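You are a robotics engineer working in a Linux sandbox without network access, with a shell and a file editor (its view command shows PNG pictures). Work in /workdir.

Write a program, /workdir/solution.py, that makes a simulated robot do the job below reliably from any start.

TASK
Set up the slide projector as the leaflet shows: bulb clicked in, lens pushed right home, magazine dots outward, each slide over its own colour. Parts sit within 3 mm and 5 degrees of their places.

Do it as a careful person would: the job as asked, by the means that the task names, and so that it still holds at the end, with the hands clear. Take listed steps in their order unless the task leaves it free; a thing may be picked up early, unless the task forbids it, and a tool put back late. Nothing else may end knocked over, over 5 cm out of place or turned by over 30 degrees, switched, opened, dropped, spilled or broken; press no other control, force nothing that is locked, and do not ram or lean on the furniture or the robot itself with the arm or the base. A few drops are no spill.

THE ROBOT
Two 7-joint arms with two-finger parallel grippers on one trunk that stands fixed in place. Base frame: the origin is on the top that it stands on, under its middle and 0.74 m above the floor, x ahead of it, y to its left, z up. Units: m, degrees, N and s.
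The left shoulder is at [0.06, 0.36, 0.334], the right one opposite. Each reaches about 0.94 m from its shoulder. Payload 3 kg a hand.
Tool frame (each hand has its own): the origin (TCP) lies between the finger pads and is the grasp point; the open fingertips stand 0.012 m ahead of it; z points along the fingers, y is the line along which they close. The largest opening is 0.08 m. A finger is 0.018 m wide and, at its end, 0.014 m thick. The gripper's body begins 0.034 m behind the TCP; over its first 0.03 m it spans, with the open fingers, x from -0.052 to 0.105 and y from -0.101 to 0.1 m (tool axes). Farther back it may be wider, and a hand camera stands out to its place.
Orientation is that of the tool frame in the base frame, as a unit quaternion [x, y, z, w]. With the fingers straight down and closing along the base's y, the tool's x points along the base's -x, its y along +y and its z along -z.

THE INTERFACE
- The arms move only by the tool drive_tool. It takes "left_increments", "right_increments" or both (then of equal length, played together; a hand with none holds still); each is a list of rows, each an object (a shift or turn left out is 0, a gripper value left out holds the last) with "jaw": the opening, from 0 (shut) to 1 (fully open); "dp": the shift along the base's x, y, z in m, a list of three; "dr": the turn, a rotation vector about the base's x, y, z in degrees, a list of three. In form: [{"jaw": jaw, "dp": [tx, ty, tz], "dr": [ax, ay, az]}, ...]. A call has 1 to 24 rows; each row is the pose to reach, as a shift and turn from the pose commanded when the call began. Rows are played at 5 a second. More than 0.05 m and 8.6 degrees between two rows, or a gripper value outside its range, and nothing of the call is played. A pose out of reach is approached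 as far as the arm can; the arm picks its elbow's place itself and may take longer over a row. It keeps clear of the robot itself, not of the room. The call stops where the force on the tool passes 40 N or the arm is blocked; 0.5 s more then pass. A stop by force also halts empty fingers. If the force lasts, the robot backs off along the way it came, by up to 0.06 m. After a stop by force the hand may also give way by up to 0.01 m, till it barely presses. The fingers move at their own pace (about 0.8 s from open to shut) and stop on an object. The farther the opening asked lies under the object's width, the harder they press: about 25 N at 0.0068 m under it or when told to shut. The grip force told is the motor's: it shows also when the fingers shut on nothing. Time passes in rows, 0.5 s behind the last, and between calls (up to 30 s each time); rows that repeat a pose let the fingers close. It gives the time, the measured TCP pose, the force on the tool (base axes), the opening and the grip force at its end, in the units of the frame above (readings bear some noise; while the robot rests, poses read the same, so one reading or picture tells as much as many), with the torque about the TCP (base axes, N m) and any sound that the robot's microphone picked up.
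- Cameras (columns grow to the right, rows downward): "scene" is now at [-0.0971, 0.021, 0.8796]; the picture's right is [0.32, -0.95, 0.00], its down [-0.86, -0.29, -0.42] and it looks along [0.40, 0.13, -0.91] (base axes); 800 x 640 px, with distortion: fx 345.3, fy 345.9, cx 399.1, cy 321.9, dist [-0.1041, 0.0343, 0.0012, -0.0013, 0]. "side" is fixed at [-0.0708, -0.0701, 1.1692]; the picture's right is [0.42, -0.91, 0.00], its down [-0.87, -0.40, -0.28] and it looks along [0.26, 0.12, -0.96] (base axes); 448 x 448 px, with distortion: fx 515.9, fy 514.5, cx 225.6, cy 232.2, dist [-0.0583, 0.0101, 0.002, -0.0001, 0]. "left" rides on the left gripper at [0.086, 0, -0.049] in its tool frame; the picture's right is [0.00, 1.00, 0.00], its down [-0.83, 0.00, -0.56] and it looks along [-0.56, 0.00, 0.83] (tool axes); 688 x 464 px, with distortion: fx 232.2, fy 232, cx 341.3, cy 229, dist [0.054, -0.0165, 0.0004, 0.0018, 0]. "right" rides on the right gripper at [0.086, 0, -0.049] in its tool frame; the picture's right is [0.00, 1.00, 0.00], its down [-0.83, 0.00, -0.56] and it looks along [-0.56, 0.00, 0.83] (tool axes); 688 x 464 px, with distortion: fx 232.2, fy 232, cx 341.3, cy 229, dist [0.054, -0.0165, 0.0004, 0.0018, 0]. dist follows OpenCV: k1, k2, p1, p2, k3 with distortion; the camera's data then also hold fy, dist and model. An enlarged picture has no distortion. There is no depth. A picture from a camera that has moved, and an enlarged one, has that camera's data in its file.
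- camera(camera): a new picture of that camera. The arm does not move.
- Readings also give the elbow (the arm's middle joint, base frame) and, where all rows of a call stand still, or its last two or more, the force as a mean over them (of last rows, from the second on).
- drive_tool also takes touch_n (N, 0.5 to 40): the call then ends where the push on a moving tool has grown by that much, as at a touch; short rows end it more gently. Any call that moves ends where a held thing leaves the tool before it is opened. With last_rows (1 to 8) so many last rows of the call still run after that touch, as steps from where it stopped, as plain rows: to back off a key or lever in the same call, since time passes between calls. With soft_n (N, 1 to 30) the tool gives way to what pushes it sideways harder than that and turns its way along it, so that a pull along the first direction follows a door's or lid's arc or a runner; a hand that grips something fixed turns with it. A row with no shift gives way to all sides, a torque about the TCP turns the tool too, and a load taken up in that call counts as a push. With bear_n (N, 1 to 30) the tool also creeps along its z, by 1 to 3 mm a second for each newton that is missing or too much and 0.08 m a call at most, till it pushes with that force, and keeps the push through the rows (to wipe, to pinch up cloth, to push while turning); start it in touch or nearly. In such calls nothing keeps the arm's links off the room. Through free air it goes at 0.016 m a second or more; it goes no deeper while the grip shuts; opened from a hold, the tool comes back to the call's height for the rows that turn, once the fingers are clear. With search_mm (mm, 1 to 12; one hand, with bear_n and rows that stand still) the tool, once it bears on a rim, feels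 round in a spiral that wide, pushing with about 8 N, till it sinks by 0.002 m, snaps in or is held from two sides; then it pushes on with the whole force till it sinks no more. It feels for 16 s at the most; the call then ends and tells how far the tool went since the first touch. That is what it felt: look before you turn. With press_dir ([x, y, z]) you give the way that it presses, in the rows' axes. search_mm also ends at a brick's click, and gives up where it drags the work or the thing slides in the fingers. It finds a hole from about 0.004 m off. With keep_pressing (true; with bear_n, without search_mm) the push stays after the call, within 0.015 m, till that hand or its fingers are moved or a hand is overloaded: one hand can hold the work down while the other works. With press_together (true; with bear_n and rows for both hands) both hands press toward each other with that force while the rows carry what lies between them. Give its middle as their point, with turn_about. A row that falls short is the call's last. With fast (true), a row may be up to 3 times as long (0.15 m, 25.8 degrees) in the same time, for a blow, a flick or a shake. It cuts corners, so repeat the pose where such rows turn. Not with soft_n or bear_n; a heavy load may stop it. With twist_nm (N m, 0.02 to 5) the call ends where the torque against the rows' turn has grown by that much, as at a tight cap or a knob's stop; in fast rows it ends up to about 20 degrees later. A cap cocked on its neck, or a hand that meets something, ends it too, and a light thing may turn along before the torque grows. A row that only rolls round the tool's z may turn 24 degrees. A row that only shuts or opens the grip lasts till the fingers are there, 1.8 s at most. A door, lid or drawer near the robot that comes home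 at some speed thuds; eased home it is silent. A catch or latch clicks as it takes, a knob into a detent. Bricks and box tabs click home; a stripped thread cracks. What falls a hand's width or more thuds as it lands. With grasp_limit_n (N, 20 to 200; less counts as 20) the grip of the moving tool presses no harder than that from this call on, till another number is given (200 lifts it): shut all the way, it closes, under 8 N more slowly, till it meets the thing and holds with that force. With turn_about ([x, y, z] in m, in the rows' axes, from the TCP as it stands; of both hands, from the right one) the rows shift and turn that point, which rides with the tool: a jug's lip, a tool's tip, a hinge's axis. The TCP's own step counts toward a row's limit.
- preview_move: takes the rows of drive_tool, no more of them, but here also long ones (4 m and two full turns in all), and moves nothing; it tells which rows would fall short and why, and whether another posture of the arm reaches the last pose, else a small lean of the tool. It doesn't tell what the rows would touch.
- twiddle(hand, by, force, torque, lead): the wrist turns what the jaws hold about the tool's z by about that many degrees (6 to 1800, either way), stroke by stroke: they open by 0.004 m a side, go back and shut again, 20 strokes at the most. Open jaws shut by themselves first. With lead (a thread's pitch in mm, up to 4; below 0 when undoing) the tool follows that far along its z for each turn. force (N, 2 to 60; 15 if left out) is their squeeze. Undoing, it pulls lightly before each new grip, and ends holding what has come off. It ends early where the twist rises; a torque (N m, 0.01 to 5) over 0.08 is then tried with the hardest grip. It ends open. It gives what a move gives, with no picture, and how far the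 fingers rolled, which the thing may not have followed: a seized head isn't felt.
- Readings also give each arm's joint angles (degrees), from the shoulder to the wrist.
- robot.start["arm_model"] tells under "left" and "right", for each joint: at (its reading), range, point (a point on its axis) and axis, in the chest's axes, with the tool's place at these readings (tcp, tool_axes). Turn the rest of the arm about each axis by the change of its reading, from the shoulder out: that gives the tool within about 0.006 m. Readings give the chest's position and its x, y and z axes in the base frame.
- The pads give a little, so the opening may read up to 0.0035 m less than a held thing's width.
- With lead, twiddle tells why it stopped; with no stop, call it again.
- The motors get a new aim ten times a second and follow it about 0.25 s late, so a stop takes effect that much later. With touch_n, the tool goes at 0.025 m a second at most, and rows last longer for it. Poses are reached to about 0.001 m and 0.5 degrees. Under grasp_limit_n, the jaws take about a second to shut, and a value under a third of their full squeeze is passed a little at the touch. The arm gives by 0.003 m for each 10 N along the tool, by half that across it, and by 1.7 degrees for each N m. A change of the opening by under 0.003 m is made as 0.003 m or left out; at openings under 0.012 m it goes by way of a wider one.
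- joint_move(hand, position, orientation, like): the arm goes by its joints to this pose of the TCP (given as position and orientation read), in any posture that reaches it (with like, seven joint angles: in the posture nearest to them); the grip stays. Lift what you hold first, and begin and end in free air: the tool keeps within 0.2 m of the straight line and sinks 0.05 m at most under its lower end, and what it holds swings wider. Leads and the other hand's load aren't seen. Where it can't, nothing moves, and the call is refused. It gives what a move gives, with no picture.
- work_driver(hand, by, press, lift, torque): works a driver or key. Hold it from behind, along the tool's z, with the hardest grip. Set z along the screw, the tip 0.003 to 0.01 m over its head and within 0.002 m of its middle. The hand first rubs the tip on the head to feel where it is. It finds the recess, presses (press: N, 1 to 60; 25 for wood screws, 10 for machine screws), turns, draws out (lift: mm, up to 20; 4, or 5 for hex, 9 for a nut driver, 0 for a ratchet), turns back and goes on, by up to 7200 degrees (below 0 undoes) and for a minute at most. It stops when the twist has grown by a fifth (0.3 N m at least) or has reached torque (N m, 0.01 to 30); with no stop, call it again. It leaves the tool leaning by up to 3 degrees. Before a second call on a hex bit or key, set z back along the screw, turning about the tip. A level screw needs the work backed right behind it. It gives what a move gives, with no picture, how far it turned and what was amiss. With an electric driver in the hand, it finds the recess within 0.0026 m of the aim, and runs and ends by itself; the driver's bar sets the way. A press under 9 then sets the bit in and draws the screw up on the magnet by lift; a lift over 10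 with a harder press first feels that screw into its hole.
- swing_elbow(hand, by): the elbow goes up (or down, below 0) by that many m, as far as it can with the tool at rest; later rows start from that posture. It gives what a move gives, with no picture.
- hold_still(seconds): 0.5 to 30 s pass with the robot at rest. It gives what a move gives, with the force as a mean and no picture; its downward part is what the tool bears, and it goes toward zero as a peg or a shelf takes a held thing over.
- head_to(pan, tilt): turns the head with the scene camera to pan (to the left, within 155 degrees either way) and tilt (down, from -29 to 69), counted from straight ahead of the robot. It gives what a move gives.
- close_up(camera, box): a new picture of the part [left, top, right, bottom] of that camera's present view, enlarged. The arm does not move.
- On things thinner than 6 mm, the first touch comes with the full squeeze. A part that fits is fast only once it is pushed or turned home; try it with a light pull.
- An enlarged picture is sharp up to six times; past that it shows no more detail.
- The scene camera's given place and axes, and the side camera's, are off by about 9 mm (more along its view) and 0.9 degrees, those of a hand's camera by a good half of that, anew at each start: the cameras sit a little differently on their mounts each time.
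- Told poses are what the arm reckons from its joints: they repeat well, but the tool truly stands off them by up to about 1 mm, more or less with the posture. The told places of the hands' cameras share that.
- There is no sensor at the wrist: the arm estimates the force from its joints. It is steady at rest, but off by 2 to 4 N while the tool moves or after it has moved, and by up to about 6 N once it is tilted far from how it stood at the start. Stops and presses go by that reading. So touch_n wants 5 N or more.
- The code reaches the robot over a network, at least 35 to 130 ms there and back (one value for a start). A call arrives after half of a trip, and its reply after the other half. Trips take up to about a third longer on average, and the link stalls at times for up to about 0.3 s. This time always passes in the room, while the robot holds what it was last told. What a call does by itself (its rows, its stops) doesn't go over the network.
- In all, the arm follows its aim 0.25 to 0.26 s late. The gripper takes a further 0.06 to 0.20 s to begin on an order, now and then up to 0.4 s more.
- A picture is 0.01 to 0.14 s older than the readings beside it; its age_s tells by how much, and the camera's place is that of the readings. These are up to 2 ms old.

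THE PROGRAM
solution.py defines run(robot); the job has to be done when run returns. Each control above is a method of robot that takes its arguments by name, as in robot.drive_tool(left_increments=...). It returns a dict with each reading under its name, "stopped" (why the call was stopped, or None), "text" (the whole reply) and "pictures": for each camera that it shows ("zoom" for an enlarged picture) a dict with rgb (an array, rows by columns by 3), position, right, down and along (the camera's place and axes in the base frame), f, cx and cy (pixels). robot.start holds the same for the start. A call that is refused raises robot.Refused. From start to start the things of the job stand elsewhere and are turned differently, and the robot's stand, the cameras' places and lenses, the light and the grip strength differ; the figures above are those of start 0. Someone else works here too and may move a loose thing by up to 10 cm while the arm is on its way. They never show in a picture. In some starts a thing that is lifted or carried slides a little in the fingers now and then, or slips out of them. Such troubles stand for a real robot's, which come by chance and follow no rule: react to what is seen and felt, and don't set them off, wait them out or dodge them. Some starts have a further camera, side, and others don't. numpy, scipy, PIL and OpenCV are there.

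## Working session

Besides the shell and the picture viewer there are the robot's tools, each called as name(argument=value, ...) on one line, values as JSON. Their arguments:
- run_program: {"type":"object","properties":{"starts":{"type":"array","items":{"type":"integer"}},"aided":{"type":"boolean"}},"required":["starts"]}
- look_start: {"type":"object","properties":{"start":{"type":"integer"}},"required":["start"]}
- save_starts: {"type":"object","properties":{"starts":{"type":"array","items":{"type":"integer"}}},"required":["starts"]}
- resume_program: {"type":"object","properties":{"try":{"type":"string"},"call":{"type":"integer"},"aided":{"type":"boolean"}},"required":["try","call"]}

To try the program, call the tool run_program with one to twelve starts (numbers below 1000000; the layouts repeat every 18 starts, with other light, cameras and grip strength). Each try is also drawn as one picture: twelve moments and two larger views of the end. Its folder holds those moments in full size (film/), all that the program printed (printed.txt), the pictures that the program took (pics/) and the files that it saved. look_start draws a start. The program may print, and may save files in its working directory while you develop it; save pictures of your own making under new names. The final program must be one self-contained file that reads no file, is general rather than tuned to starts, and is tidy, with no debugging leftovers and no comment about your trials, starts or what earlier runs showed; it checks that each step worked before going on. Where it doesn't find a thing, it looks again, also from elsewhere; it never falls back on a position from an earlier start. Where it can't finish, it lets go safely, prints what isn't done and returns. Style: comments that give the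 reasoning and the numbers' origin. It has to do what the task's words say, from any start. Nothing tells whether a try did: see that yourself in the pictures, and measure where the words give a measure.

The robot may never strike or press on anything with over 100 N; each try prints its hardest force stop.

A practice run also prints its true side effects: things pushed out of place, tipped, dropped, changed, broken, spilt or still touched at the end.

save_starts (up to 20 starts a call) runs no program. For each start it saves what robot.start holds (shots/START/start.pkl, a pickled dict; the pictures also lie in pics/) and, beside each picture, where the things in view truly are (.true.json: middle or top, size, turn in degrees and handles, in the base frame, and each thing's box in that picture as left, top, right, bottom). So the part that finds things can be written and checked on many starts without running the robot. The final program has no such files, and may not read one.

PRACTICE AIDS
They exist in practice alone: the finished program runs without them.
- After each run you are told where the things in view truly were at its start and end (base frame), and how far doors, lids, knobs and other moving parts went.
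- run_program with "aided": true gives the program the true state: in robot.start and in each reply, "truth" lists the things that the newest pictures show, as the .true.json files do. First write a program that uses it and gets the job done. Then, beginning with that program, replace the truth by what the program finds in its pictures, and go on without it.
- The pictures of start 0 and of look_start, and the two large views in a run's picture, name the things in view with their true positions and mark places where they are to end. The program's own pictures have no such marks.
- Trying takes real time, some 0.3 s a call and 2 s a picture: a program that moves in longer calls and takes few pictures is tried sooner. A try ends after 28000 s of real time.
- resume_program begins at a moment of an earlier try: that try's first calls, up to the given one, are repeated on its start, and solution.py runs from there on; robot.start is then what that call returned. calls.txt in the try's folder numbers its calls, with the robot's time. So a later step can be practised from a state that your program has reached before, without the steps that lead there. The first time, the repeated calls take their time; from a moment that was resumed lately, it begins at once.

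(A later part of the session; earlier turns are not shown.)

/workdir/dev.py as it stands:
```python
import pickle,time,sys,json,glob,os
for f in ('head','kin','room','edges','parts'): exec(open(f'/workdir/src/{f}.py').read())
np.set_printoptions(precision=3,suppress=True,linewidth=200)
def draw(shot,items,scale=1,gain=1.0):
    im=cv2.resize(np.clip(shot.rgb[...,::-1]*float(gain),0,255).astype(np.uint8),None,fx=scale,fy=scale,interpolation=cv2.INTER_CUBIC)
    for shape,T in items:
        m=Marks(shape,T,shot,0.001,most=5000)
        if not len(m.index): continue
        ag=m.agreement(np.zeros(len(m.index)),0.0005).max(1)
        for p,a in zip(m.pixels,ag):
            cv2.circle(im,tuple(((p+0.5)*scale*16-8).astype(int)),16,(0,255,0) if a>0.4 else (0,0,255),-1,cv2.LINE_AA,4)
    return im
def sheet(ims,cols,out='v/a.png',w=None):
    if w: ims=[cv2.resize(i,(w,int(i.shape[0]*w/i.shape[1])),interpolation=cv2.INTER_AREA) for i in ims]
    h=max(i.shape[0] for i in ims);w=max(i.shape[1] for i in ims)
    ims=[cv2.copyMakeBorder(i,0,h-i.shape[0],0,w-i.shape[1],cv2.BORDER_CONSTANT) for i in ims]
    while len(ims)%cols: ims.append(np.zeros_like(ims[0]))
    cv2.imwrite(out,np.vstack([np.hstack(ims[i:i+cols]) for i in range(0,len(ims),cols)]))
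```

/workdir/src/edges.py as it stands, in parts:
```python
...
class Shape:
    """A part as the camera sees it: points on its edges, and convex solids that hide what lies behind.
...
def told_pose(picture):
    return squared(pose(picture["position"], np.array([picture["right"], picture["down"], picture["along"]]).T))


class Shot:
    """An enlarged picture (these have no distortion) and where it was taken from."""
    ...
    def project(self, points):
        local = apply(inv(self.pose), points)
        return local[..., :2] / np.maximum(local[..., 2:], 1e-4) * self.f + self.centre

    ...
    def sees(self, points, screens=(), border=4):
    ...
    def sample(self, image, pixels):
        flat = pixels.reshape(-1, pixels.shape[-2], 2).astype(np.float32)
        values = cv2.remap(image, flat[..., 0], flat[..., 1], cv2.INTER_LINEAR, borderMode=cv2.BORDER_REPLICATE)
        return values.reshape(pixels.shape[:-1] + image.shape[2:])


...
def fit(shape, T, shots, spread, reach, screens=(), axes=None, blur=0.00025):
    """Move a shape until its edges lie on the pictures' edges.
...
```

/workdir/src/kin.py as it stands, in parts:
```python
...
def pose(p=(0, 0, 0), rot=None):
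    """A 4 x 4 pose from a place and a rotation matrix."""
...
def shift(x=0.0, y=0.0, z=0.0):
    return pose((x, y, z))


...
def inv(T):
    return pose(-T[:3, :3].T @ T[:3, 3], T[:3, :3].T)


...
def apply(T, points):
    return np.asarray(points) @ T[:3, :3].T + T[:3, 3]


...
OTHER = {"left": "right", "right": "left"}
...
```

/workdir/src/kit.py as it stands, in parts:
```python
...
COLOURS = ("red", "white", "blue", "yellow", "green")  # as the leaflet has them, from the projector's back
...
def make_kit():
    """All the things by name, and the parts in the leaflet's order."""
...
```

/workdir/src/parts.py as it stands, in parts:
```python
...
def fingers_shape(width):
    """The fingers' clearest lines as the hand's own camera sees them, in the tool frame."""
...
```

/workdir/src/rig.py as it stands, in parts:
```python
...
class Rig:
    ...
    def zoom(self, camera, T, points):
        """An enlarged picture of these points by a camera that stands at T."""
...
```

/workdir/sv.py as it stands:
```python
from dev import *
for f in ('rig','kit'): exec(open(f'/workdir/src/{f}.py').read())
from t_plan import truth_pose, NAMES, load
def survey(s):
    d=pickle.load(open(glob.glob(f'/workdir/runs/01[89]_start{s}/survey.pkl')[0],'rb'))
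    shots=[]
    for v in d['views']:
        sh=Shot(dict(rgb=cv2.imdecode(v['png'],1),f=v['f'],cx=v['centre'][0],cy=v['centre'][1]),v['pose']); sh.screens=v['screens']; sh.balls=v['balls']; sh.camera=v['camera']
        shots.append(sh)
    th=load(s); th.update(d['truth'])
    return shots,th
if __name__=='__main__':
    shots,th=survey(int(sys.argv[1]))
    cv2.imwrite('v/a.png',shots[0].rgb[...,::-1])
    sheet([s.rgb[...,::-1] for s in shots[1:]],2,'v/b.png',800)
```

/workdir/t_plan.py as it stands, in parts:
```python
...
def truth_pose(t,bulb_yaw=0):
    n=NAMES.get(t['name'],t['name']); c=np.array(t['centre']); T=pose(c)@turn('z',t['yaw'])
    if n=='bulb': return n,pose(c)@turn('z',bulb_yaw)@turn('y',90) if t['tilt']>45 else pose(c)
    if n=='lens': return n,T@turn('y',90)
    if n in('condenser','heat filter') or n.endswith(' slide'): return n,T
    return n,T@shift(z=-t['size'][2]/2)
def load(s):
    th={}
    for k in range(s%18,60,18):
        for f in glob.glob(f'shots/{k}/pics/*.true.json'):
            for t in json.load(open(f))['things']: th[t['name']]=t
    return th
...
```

View /workdir/v/a.png

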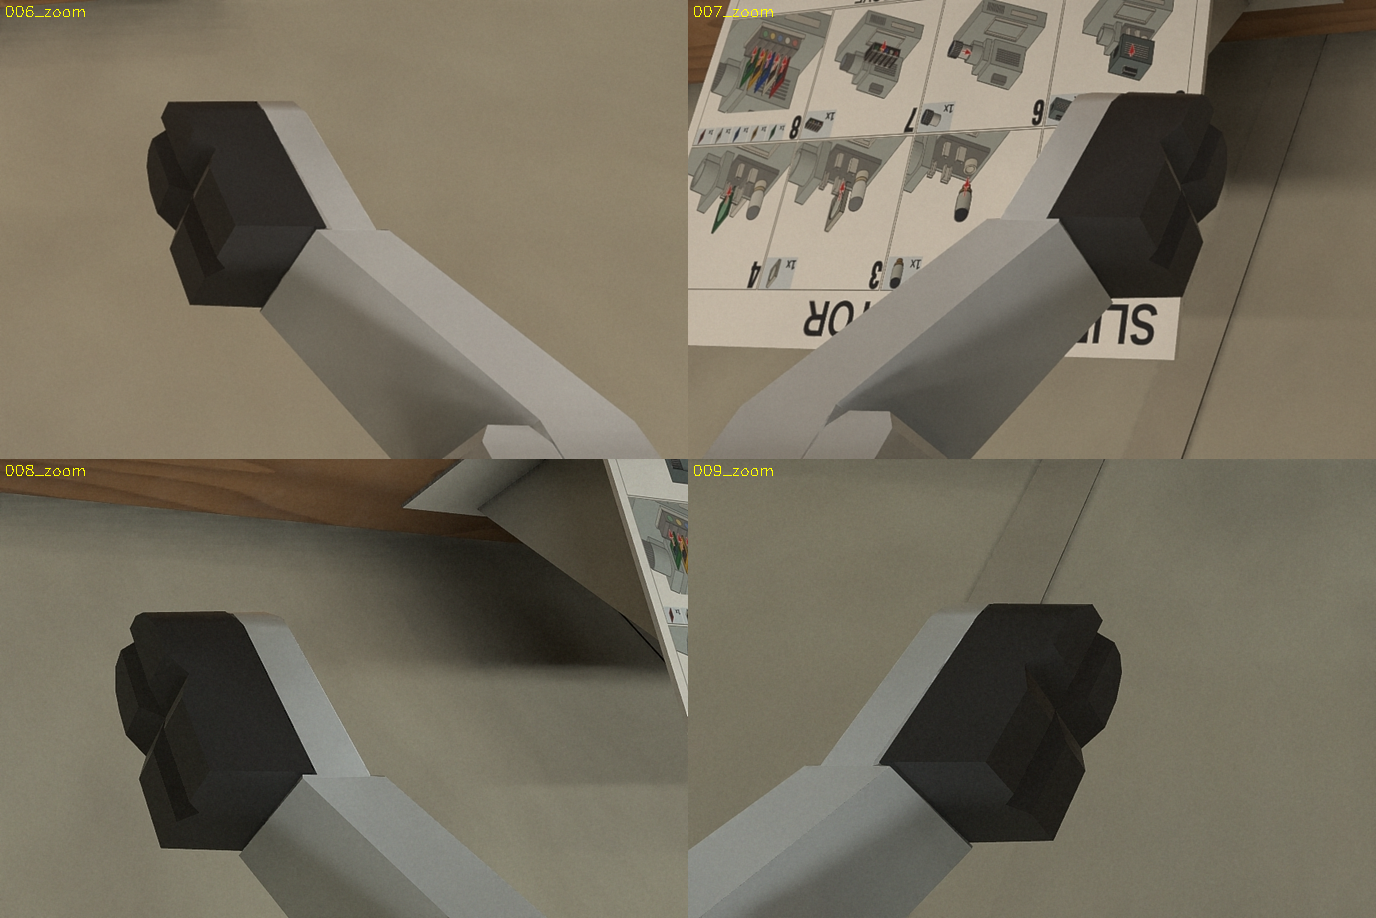

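```bash
cd /workdir && cat > t12.py <<'EOF'
from sv import *
st=pickle.load(open('shots/0/start.pkl','rb'))
def mount(st,h): return inv(pose(st[h+'_position'],Rotation.from_quat(st[h+'_orientation']).as_matrix()))@told_pose(st['pictures'][h])
for k in (0,1,5,10,20): 
    s_=pickle.load(open(f'shots/{k}/start.pkl','rb')); print(k,[mount(s_,h)[:3,3]*1000 for h in OTHER], s_['pictures']['left']['f'],s_['pictures']['scene']['f'])
M=mount(st,'left')
for s in range(36,54):
    d=glob.glob(f'runs/01[89]_start{s}')[0]; fs=sorted(glob.glob(d+'/pics/*zoom.png'))[:4]
    for hand,ff in zip(OTHER,(fs[:2],fs[2:])):
        shots=[]
        for f in ff:
            j=json.load(open(f[:-3]+'json')); j['rgb']=cv2.imread(f)[...,::-1]; shots.append(Shot(j,M))
        out=[]
        for back in (0,-0.008,0.008):
            T0=M@shift(z=back)@inv(M)
            T,found,_=fit(fingers_shape(0.0799),T0,shots,[0.005]*3+[0.4]*3,0.009,axes=T0@M)
            T,found,_=fit(fingers_shape(0.0799),T,shots,[0.002]*3+[0.3]*3,0.0008,blur=0.0001)
            D=inv(M)@inv(T)@M
            out.append('%.2f %s %s'%(found,(D[:3,3]*1000).round(1),Rotation.from_matrix(D[:3,:3]).as_rotvec(degrees=True).round(1)))
        print(s,hand,' | '.join(out))
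EOF
OMP_NUM_THREADS=1 python3 t12.py
```

```text
0 [array([ 85.9,  -1.2, -50.3]), array([ 86.7  ,  -0.703, -48.702])] 232.2 345.3
1 [array([ 86.702,  -1.127, -50.3  ]), array([ 86.6,  -0.4, -48.7])] 232.2 352.0
5 [array([ 84.998,   0.87 , -50.5  ]), array([ 85.597,  -0.2  , -48.529])] 232.2 391.3
10 [array([ 85.9,   0.9, -49.9]), array([ 85.5  ,   0.171, -48.6  ])] 232.2 384.3
20 [array([ 89.1 ,   0.18, -49.2 ]), array([ 86.397,   0.8  , -48.527])] 232.2 333.9
36 left 0.77 [0.8 1.6 1.8] [ 0.1 -0.  -0.2] | 0.77 [0.8 1.5 1.8] [ 0.1 -0.  -0.2] | 0.77 [0.8 1.6 1.8] [ 0.1 -0.  -0.2]
36 right 0.75 [-0.5  1.6 -4. ] [ 0.1 -0.1 -0.3] | 0.75 [-0.5  1.5 -4. ] [ 0.1 -0.1 -0.3] | 0.75 [-0.4  1.6 -4. ] [ 0.1 -0.1 -0.3]
37 left 0.77 [-0.6 -2.9 -5.9] [-0.1  0.  -0.2] | 0.77 [-0.6 -2.9 -5.9] [-0.1  0.  -0.2] | 0.77 [-0.6 -2.8 -5.9] [-0.1 -0.  -0.2]
37 right 0.69 [ 2.1  5.  -3.2] [ 0.2 -0.1 -0.3] | 0.69 [ 2.1  5.  -3.1] [ 0.1 -0.1 -0.3] | 0.69 [ 2.1  5.1 -3.2] [ 0.2 -0.1 -0.3]
38 left 0.72 [-1.4  0.6 -0.7] [0.3 0.1 0.3] | 0.71 [-1.4  0.5 -0.7] [0.3 0.1 0.3] | 0.72 [-1.4  0.6 -0.7] [0.3 0.1 0.3]
38 right 0.72 [ 5.3 -2.9 -4.1] [ 0.  -0.3 -0.5] | 0.72 [ 5.3 -2.9 -4.1] [ 0.  -0.3 -0.5] | 0.72 [ 5.3 -2.8 -4.2] [ 0.1 -0.3 -0.5]
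39 left 0.71 [ 2.2 -1.7  3.5] [0.5 0.1 0.2] | 0.71 [ 2.2 -1.7  3.5] [0.4 0.1 0.2] | 0.22 [ 5.8  1.4 -9. ] [-0.   0.1  0.1]
39 right 0.73 [-1.   2.5 -8.2] [ 0.1 -0.1 -0.2] | 0.18 [-0.8  1.  15.1] [ 0.  -0.1 -0. ] | 0.73 [-1.   2.6 -8.2] [ 0.2 -0.1 -0.2]
40 left 0.72 [ 3.7  0.2 -1.3] [ 0.2 -0.1  0. ] | 0.72 [ 3.7  0.2 -1.3] [ 0.2 -0.1  0. ] | 0.72 [ 3.7  0.3 -1.3] [ 0.2 -0.1  0. ]
40 right 0.71 [4.2 0.3 9.6] [0.3 0.1 0.3] | 0.71 [4.2 0.3 9.6] [0.2 0.1 0.3] | 0.19 [ 4.8  0.7 -9.5] [0. 0. 0.]
41 left 0.75 [ 3.5 -2.5  5.3] [-0.2  0.2  0.4] | 0.75 [ 3.5 -2.5  5.3] [-0.2  0.2  0.4] | 0.18 [-2.9 -6.3 -7.5] [-0.1 -0.2 -0.2]
41 right 0.32 [1.1 0.6 9.7] [ 0.1 -0.  -0.1] | 0.72 [ 3.4  2.3 13.2] [0.1 0.2 0.1] | 0.20 [ 4.   3.1 -5.4] [-0.  0. -0.]
42 left 0.74 [-0.1 -0.4 10.6] [-0.2  0.2  0.6] | 0.74 [-0.1 -0.4 10.6] [-0.2  0.2  0.6] | 0.14 [-0.4  2.9 -6.8] [-0.   0.1  0.2]
42 right 0.74 [-3.3  3.7  1.6] [-0.  -0.  -0.3] | 0.75 [-3.3  3.7  1.6] [-0.  -0.  -0.4] | 0.74 [-3.3  3.7  1.6] [ 0.  -0.  -0.3]
43 left 0.72 [4.3 0.2 7. ] [ 0.1 -0.2  0.2] | 0.72 [4.3 0.2 7. ] [ 0.1 -0.2  0.2] | 0.20 [-3.  -4.6 -5.8] [ 0.  -0.1 -0.1]
43 right 0.73 [ 7.8 -1.2 10.3] [-0.   0.  -0.2] | 0.73 [ 7.8 -1.2 10.3] [-0.1  0.  -0.2] | 0.22 [ 3.8 -7.6 -7.3] [0.1 0.1 0.1]
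44 left 0.74 [ 1.4 -0.3  2. ] [ 0.3 -0.3 -0.5] | 0.74 [ 1.4 -0.4  2. ] [ 0.2 -0.3 -0.5] | 0.35 [-0.6 -2.9 -1.2] [0.1 0.  0.3]
44 right 0.65 [ 2.9  3.2 -7.5] [0.1 0.3 0.5] | 0.11 [ 5.3 -1.9 15.5] [ 0.1  0.1 -0. ] | 0.65 [ 2.9  3.3 -7.5] [0.2 0.3 0.5]
45 left 0.71 [-1.3  4.2  2.3] [ 0.3 -0.2  0.2] | 0.70 [-1.3  4.1  2.3] [ 0.2 -0.1  0.2] | 0.71 [-1.3  4.2  2.3] [ 0.3 -0.2  0.2]
45 right 0.71 [-1.1 -5.8  6.5] [0.1 0.5 0.5] | 0.71 [-1.1 -5.8  6.5] [0.1 0.5 0.5] | 0.12 [-0.5  1.7 -7.9] [-0. -0. -0.]
46 left 0.74 [1.  0.1 4.9] [ 0.  -0.2 -0.4] | 0.74 [1.  0.1 4.9] [-0.  -0.2 -0.4] | 0.17 [ 4.1  3.  -8.3] [-0.1  0.1 -0. ]
46 right 0.17 [ 6.4 -0.3  3.6] [ 0.   0.1 -0.1] | 0.17 [ 6.4 -0.4  3.6] [-0.   0.1 -0.1] | 0.08 [ 7.7 -1.  -9.1] [ 0.   0.1 -0. ]
47 left 0.71 [ 1.8 -0.1 -5. ] [-0.3 -0.1 -0.2] | 0.72 [ 1.8 -0.1 -4.9] [-0.3 -0.1 -0.2] | 0.71 [ 1.8 -0.  -5. ] [-0.3 -0.1 -0.2]
47 right 0.73 [-0.1  1.6  1.7] [0.1 0.2 0.1] | 0.73 [-0.1  1.5  1.7] [0.1 0.2 0.1] | 0.73 [-0.1  1.6  1.7] [0.1 0.2 0.1]
48 left 0.78 [ 2.2 -0.7 -6.5] [ 0.  -0.1 -0.3] | 0.78 [ 2.2 -0.7 -6.5] [ 0.  -0.1 -0.3] | 0.79 [ 2.2 -0.7 -6.6] [ 0.1 -0.1 -0.3]
48 right 0.73 [-0.8 -2.9  6.5] [-0.1  0.2  0.1] | 0.73 [-0.8 -2.9  6.5] [-0.2  0.2  0.1] | 0.20 [ -0.8   0.3 -11.5] [-0.1  0.   0.1]
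49 left 0.74 [-1.8  1.8 -4.6] [ 0.2 -0.2 -0.3] | 0.18 [-0.9  0.8  7.5] [-0.1  0.1  0.2] | 0.75 [-1.8  1.8 -4.6] [ 0.2 -0.2 -0.3]
49 right 0.70 [0.7 6.1 4. ] [-0.2 -0.2 -0.4] | 0.70 [0.7 6.1 4. ] [-0.2 -0.2 -0.4] | 0.70 [0.7 6.2 3.9] [-0.2 -0.2 -0.4]
50 left 0.66 [ 1.9  5.2 -2.7] [ 0.2 -0.  -0.2] | 0.66 [ 1.9  5.1 -2.7] [ 0.2 -0.  -0.2] | 0.66 [ 1.9  5.2 -2.7] [ 0.2 -0.  -0.2]
50 right 0.77 [-3.3  2.   1.2] [0.  0.2 0.6] | 0.77 [-3.3  1.9  1.2] [-0.   0.2  0.6] | 0.77 [-3.3  2.   1.2] [0.  0.2 0.6]
51 left 0.73 [-2.5  2.5  8.6] [0.  0.2 0.7] | 0.72 [-2.6  2.5  8.6] [0.  0.2 0.7] | 0.22 [-2.8  4.9 -9.8] [-0.  -0.   0.1]
51 right 0.75 [-2.5 -4.9 -7.3] [-0.2 -0.  -0.3] | 0.76 [-2.6 -4.9 -7.2] [-0.2 -0.  -0.3] | 0.75 [-2.5 -4.8 -7.3] [-0.1 -0.  -0.3]
52 left 0.71 [-1.2  2.3  5.7] [ 0.3 -0.2 -0.1] | 0.71 [-1.2  2.3  5.7] [ 0.3 -0.2 -0.1] | 0.23 [ 6.2 -1.9 -5.4] [ 0.   0.  -0.2]
52 right 0.68 [0.8 5.5 2.5] [ 0.1  0.  -0.3] | 0.68 [0.8 5.5 2.5] [ 0.   0.  -0.3] | 0.68 [0.8 5.6 2.5] [ 0.1  0.  -0.3]
53 left 0.69 [-0.3  3.5 -9. ] [-0.1  0.   0.1] | 0.18 [ 0.1 -1.9 11.9] [-0.  0.  0.] | 0.69 [-0.3  3.6 -9. ] [-0.1  0.   0.1]
53 right 0.73 [ 5.1 -3.3  3.1] [-0.1  0.2  0.1] | 0.73 [ 5.1 -3.3  3.1] [-0.1  0.2  0.1] | 0.29 [ 1.2 -6.3 -3.8] [-0.  0. -0.]
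```

```bash
cd /workdir && cat > t13.py <<'EOF'
from sv import *
kit,steps=make_kit()
def composite(items):
    S=Shape()
    for sh,T in items:
        rows=np.vstack(sh.rows).copy(); rows[:,:3]=apply(T,rows[:,:3])
        for i in (3,6,9): rows[:,i:i+3]=rows[:,i:i+3]@T[:3,:3].T
        S.rows.append(rows)
        S.solids+=[np.column_stack([n,p[:,3]-n@T[:3,3]]) for p in sh.solids for n in [p[:,:3]@T[:3,:3].T]]
    return S
out={};ims=[]
for s in range(36,54):
    shots,th=survey(s); sh=shots[0]
    items=[(kit[n].shape,T) for t in th.values() for n,T in [truth_pose(t)] if n in('projector','cover','magazine') or 'slide' in n and 'rack' not in n or n=='lamp block']
    S=composite(items); best=(0,None)
    rng=np.random.default_rng(1)
    for k in range(12):
        T0=shift(*(rng.normal(size=2)*0.012*(k>0)))
        T,f,_=fit(S,T0,[sh],[.006,.006,.009,.6,.6,.6],0.02,axes=T0@sh.pose,blur=0.0007)
        T,f,_=fit(S,T,[sh],[.006,.006,.009,.6,.6,.6],0.004,axes=T@sh.pose,blur=0.0005)
        if f>best[0]: best=(f,T)
        if f>0.5: break
    f,T=best; D=inv(sh.pose)@inv(T)@sh.pose
    print(s,k,'%.2f'%f,(D[:3,3]*1000).round(1),Rotation.from_matrix(D[:3,:3]).as_rotvec(degrees=True).round(2),sh.pose[:3,3])
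    out[s]=inv(T)@sh.pose
    sh.pose=out[s]
    xs,ys=np.meshgrid(np.arange(0.16,-0.12,-0.0005),np.arange(0.48,-0.48,-0.0005),indexing='ij')
    ims.append(sh.sample(sh.rgb,sh.project(np.dstack([xs,ys,0*xs]))))
pickle.dump(out,open('scene_true.pkl','wb'))
m=np.median(ims,0).astype(np.uint8)[...,::-1].copy()
pickle.dump(m,open('feet_med.pkl','wb'))
cv2.imwrite('v/a.png',m)
EOF
OMP_NUM_THREADS=1 python3 t13.py
```

```text
36 0 0.55 [-3.9  7.3  1.5] [0.36 0.18 0.02] [-0.096  0.     0.878]
37 0 0.55 [ 1.3  2.3 -8.5] [-0.38  0.36 -0.86] [-0.095 -0.     0.878]
38 3 0.52 [ 9.2 -7.8  2.5] [-0.66  1.03  0.07] [-0.095 -0.     0.878]
39 0 0.50 [ 0.4  3.7 -7.9] [0.07 0.06 0.42] [-0.095 -0.     0.878]
40 0 0.56 [-6.  -6.2  0.4] [ 0.08 -0.1   0.14] [-0.095 -0.     0.878]
41 3 0.51 [ 8.7 -9.1 -0. ] [ 0.55  0.73 -0.33] [-0.095 -0.     0.878]
42 0 0.54 [0.9 1.9 5.5] [-0.19 -0.58  0.07] [-0.095  0.     0.878]
43 0 0.53 [-2.5  4.3 11. ] [-1.19 -0.27  0.95] [-0.095  0.     0.878]
44 0 0.50 [-4.8 -7.5 -1. ] [ 0.7  -0.05 -0.92] [-0.096  0.     0.878]
45 0 0.55 [-5.8 -8.   1.5] [ 0.37  0.41 -0.05] [-0.095 -0.     0.878]
46 1 0.52 [-5.5  0.  -9. ] [-1.33 -0.83  0.56] [-0.095  0.     0.878]
47 0 0.50 [ -1.2  13.  -14.1] [-0.28  0.19  0.34] [-0.095  0.     0.878]
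48 0 0.52 [  5.4  -3.5 -19.7] [ 0.08  0.55 -0.24] [-0.095  0.     0.878]
49 0 0.54 [  1.4  -5.3 -11.4] [0.07 1.03 0.2 ] [-0.095 -0.     0.878]
50 0 0.54 [-0.7 -5.7  2.7] [ 0.23 -0.3   1.02] [-0.096  0.     0.878]
51 0 0.58 [-2.9 -5.3  0.5] [ 0.01 -0.73  0.04] [-0.095  0.     0.878]
52 11 0.48 [ 4.2  1.2 -1.9] [-0.76  0.03 -0.54] [-0.095 -0.     0.878]
53 0 0.58 [ 4.3 -7.3 -9.5] [0.02 0.21 0.26] [-0.095  0.     0.878]
```

View /workdir/v/a.png

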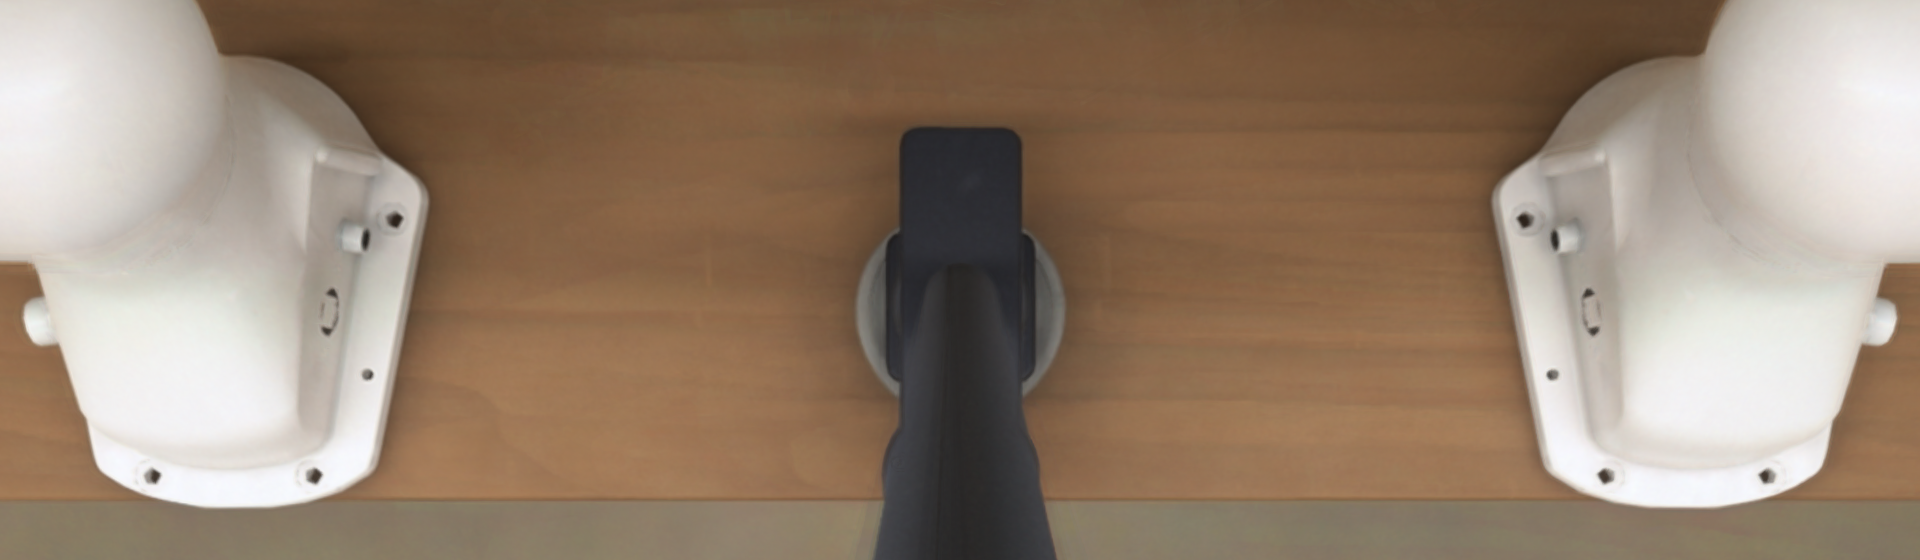

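```bash
cd /workdir && cat > t14.py <<'EOF'
from sv import *
m=pickle.load(open('feet_med.pkl','rb')).astype(np.float32)
m=(m[:,:961]+np.pad(m,((0,0),(0,1),(0,0)),'edge')[:,::-1][:,:961])/2
b=cv2.GaussianBlur(np.log(m[...,0]+30),(0,0),1)
mask=(b>np.log(108+30)).astype(np.uint8); mask[:,500:]=0
c=max(cv2.findContours(mask,cv2.RETR_EXTERNAL,cv2.CHAIN_APPROX_NONE)[0],key=len)
p=cv2.approxPolyDP(c,1.3,True)[:,0]
print([(round(160-.5*r-60,1),round(480-.5*c-360,1)) for c,r in p.tolist()])
im=m.astype(np.uint8)[:,:600].copy(); cv2.polylines(im,[p],True,(0,0,255),1); cv2.imwrite('v/a.png',im)
EOF
OMP_NUM_THREADS=1 python3 t14.py
```

```text
[(100.0, 120.0), (-31.0, 120.0), (-31.5, 104.5), (-35.5, 101.5), (-48.0, 98.5), (-49.5, 103.5), (-52.0, 107.5), (-55.5, 108.5), (-65.0, 107.5), (-71.0, 104.0), (-72.5, 101.5), (-72.0, 91.5), (-73.0, 90.5), (-103.5, 81.0), (-111.5, 76.5), (-128.5, 73.5), (-135.0, 70.5), (-143.0, 59.0), (-147.0, 50.0), (-151.5, 35.0), (-154.5, 18.5), (-154.5, -15.0), (-152.0, -32.5), (-146.0, -50.5), (-137.5, -64.5), (-135.0, -67.0), (-126.5, -70.0), (-32.0, -87.0), (-5.0, -93.0), (3.0, -93.0), (9.0, -89.0), (15.0, -82.5), (23.5, -69.0), (23.5, -67.5), (22.0, -66.5), (26.0, -51.0), (27.0, -51.0), (27.0, -57.5), (31.0, -43.5), (49.5, -19.5), (64.0, 5.5), (73.0, 12.0), (84.5, 16.0), (100.0, 24.0)]
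```

View /workdir/v/a.png

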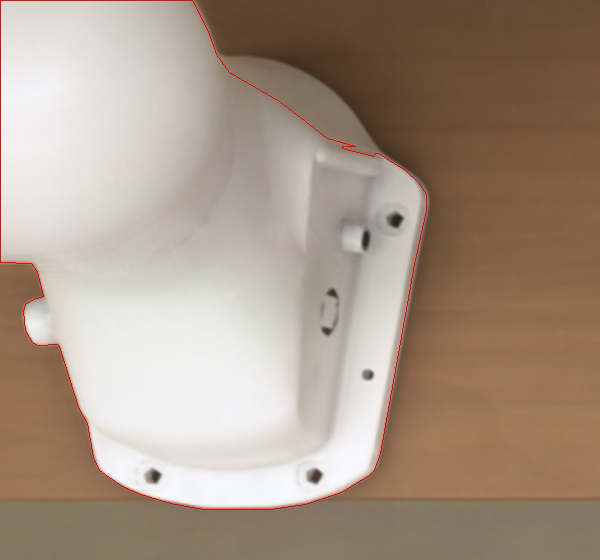

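```bash
cd /workdir && cat > t15.py <<'EOF'
from sv import *
ST=pickle.load(open('scene_true.pkl','rb'))
def balanced(sh):
    small=sh.rgb[::4,::4].reshape(-1,3).astype(np.float32)
    r,g,b=np.log(small+5).T
    wood=(r-b>0.45)&(r-b<1.2)&(abs(g-(r+b)/2)<0.12)
    ref=np.median(small[wood],0)
    rgb=cv2.GaussianBlur(sh.rgb.astype(np.float32),(0,0),0.7)*(np.float32([140,98,66])/ref)
    r,g,b=np.moveaxis(np.log(rgb+12),-1,0)
    return np.dstack([(r+g+b)/3,r-b,g-(r+b)/2]),ref,wood.mean()
def grid(x0,x1,y0,y1,z0,z1,n=4): return np.array(list(itertools.product(np.linspace(x0,x1,n),np.linspace(y0,y1,n),np.linspace(z0,z1,2))))/1000
P={'projector':{'paint':grid(-110,110,-15,0,50,50),'plate':grid(-75,-65,15,70,58,58),'plate2':grid(-42,-28,15,70,58,58),'socket':np.array([[-93+10.5*np.cos(a),42+10.5*np.sin(a),70] for a in range(6)])/1000},
 'cover':{'ctop':grid(35,55,-30,30,78,78),'clow':grid(-50,50,-30,30,5,15),'handle':grid(-20,20,-3,3,90,93)},
 'magazine':{'mag':grid(-50,50,-24,24,4,26)},
 'lens':{'ring':grid(-12,12,-12,12,10,30),'tube':grid(-9,9,-9,9,-30,-5)},
 'condenser':{'cond':grid(-3,3,-22,22,25,26)},'heat filter':{'filter':grid(-1,1,-22,22,25,26),'fglass':grid(0,0,-10,10,-5,10)},
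 'lamp block':{'block':grid(15,25,-25,25,19,19)},'leaflet':{'paper':np.array([[x,-93,6] for x in range(-200,200,20)])/1000}}
for c in COLOURS: P[c+' slide']={c:grid(0,0,-22,22,23.5,24.5)}
acc={}
for s in range(36,54):
    shots,th=survey(s); shots[0].pose=ST[s]
    for k,sh in enumerate(shots):
        ch,ref,fr=balanced(sh)
        if s<40: print(s,k,ref,round(fr,2))
        for t in th.values():
            n,T=truth_pose(t)
            for c,pts in P.get(n,{}).items():
                pts=apply(T,pts); pts=pts[sh.sees(pts)]
                if len(pts): acc.setdefault((c,k>0),[]).append(sh.sample(ch,sh.project(pts)))
        pts=grid(500,700,300,600,0,0,10); pts=pts[sh.sees(pts)]
        if len(pts): acc.setdefault(('wood',k>0),[]).append(sh.sample(ch,sh.project(pts)))
for k in sorted(acc):
    v=np.vstack(acc[k]); print(k,len(v),*[np.percentile(v[:,i],(10,50,90)).round(2) for i in range(3)])
EOF
OMP_NUM_THREADS=1 python3 t15.py
```

```text
36 0 [129.  94.  63.] 0.4
36 1 [125.  91.  61.] 0.45
36 2 [136. 101.  70.] 0.51
36 3 [124.  92.  64.] 0.45
37 0 [108.  74.  48.] 0.38
37 1 [116.  81.  53.] 0.3
37 2 [129.  93.  66.] 0.44
37 3 [117.  84.  57.] 0.39
38 0 [112.  79.  52.] 0.4
38 1 [112.  81.  54.] 0.47
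38 2 [116.  86.  60.] 0.51
38 3 [105.  77.  54.] 0.46
39 0 [112.  83.  57.] 0.38
39 1 [87. 61. 38.] 0.4
39 2 [99. 72. 48.] 0.49
39 3 [89. 65. 43.] 0.43
('block', False) 490 [4.83 4.93 5.02] [0.62 0.64 0.69] [0.03 0.05 0.06]
('block', True) 1532 [4.83 4.96 5.06] [0.58 0.63 0.68] [0.03 0.04 0.05]
('blue', False) 576 [4.59 4.68 4.77] [-0.71 -0.61 -0.46] [-0.17 -0.15 -0.14]
('blue', True) 1176 [4.08 4.66 4.86] [-0.79 -0.01  0.57] [-0.16 -0.11 -0.01]
('clow', False) 576 [4.25 4.7  4.99] [-0.01  0.04  0.14] [0.01 0.03 0.04]
('clow', True) 1481 [3.8  4.43 5.01] [0.07 0.14 0.32] [0.02 0.04 0.06]
('cond', False) 533 [4.77 4.83 4.88] [0.24 0.27 0.3 ] [0.02 0.03 0.04]
('cond', True) 1560 [4.74 5.3  5.65] [0.13 0.21 0.39] [-0.    0.02  0.04]
('ctop', False) 576 [4.92 4.99 5.02] [-0.02  0.    0.01] [0.03 0.04 0.05]
('ctop', True) 1382 [4.77 4.96 5.06] [0.02 0.08 0.12] [0.03 0.04 0.05]
('fglass', False) 576 [4.25 4.36 4.59] [0.14 0.36 0.55] [0.11 0.23 0.32]
('fglass', True) 1616 [4.16 4.33 4.6 ] [0.15 0.29 0.52] [0.05 0.3  0.37]
('filter', False) 568 [4.53 4.64 4.7 ] [-0.09 -0.05  0.01] [0.36 0.39 0.41]
('filter', True) 1568 [4.28 4.71 4.86] [-0.01  0.11  0.49] [0.09 0.27 0.39]
('green', False) 576 [4.49 4.57 4.63] [0.07 0.14 0.25] [0.4  0.46 0.51]
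('green', True) 1368 [3.8  4.38 4.77] [0.07 0.34 1.14] [-0.17  0.33  0.65]
('handle', False) 576 [4.11 4.18 4.37] [0.06 0.08 0.1 ] [-0.01 -0.    0.01]
('handle', True) 1304 [3.83 4.22 4.51] [0.11 0.15 0.18] [-0.01  0.01  0.03]
('mag', False) 576 [3.85 4.2  4.28] [0.22 0.25 0.4 ] [-0.02 -0.01  0.  ]
('mag', True) 147 [3.59 4.15 4.91] [0.2  0.28 0.55] [-0.01  0.    0.03]
('paint', False) 576 [4.68 4.89 5.02] [-0.02  0.    0.02] [0.03 0.04 0.05]
('paint', True) 1356 [4.33 4.93 5.11] [0.03 0.09 0.17] [0.02 0.04 0.06]
('paper', False) 360 [5.28 5.33 5.35] [0.16 0.17 0.18] [-0.    0.    0.01]
('paper', True) 811 [5.01 5.23 5.36] [0.18 0.24 0.28] [0.   0.01 0.03]
('plate', False) 576 [3.98 4.08 4.35] [0.06 0.09 0.17] [-0.01  0.    0.02]
('plate', True) 1318 [3.91 4.34 4.65] [0.1  0.16 0.28] [-0.01  0.01  0.04]
('plate2', False) 576 [3.92 4.04 4.21] [0.05 0.08 0.17] [-0.01  0.    0.02]
('plate2', True) 1308 [3.96 4.31 4.89] [0.09 0.15 0.24] [-0.01  0.01  0.05]
('red', False) 576 [4.41 4.53 4.59] [1.06 1.11 1.18] [-0.42 -0.37 -0.32]
('red', True) 1288 [3.89 4.42 4.72] [-0.31  0.86  1.41] [-0.5  -0.36 -0.03]
('ring', False) 576 [4.09 4.31 4.43] [0.06 0.08 0.1 ] [-0.03 -0.01  0.  ]
('ring', True) 830 [3.72 4.16 4.81] [0.1  0.17 0.28] [-0.02  0.01  0.03]
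('socket', False) 108 [5.3  5.4  5.46] [0.2  0.21 0.23] [0.01 0.02 0.02]
('socket', True) 250 [4.6  5.24 5.45] [0.18 0.28 0.36] [0.02 0.03 0.04]
('tube', False) 576 [4.71 5.17 5.68] [0.03 0.12 0.26] [-0.02 -0.    0.02]
('tube', True) 842 [4.26 4.87 5.59] [0.12 0.26 0.62] [-0.    0.01  0.04]
('white', False) 576 [5.33 5.42 5.48] [0.17 0.19 0.22] [-0.    0.01  0.01]
('white', True) 1552 [4.5  4.98 5.45] [0.21 0.32 0.88] [0.   0.02 0.16]
('wood', False) 3600 [4.47 4.59 5.27] [0.17 0.69 0.73] [0.   0.02 0.03]
('wood', True) 9618 [4.47 4.65 5.15] [0.25 0.69 0.75] [0.   0.02 0.04]
('yellow', False) 576 [4.85 4.97 5.06] [1.08 1.15 1.22] [0.28 0.31 0.34]
('yellow', True) 1476 [4.01 4.63 4.98] [0.35 1.1  1.76] [0.06 0.34 0.59]
```

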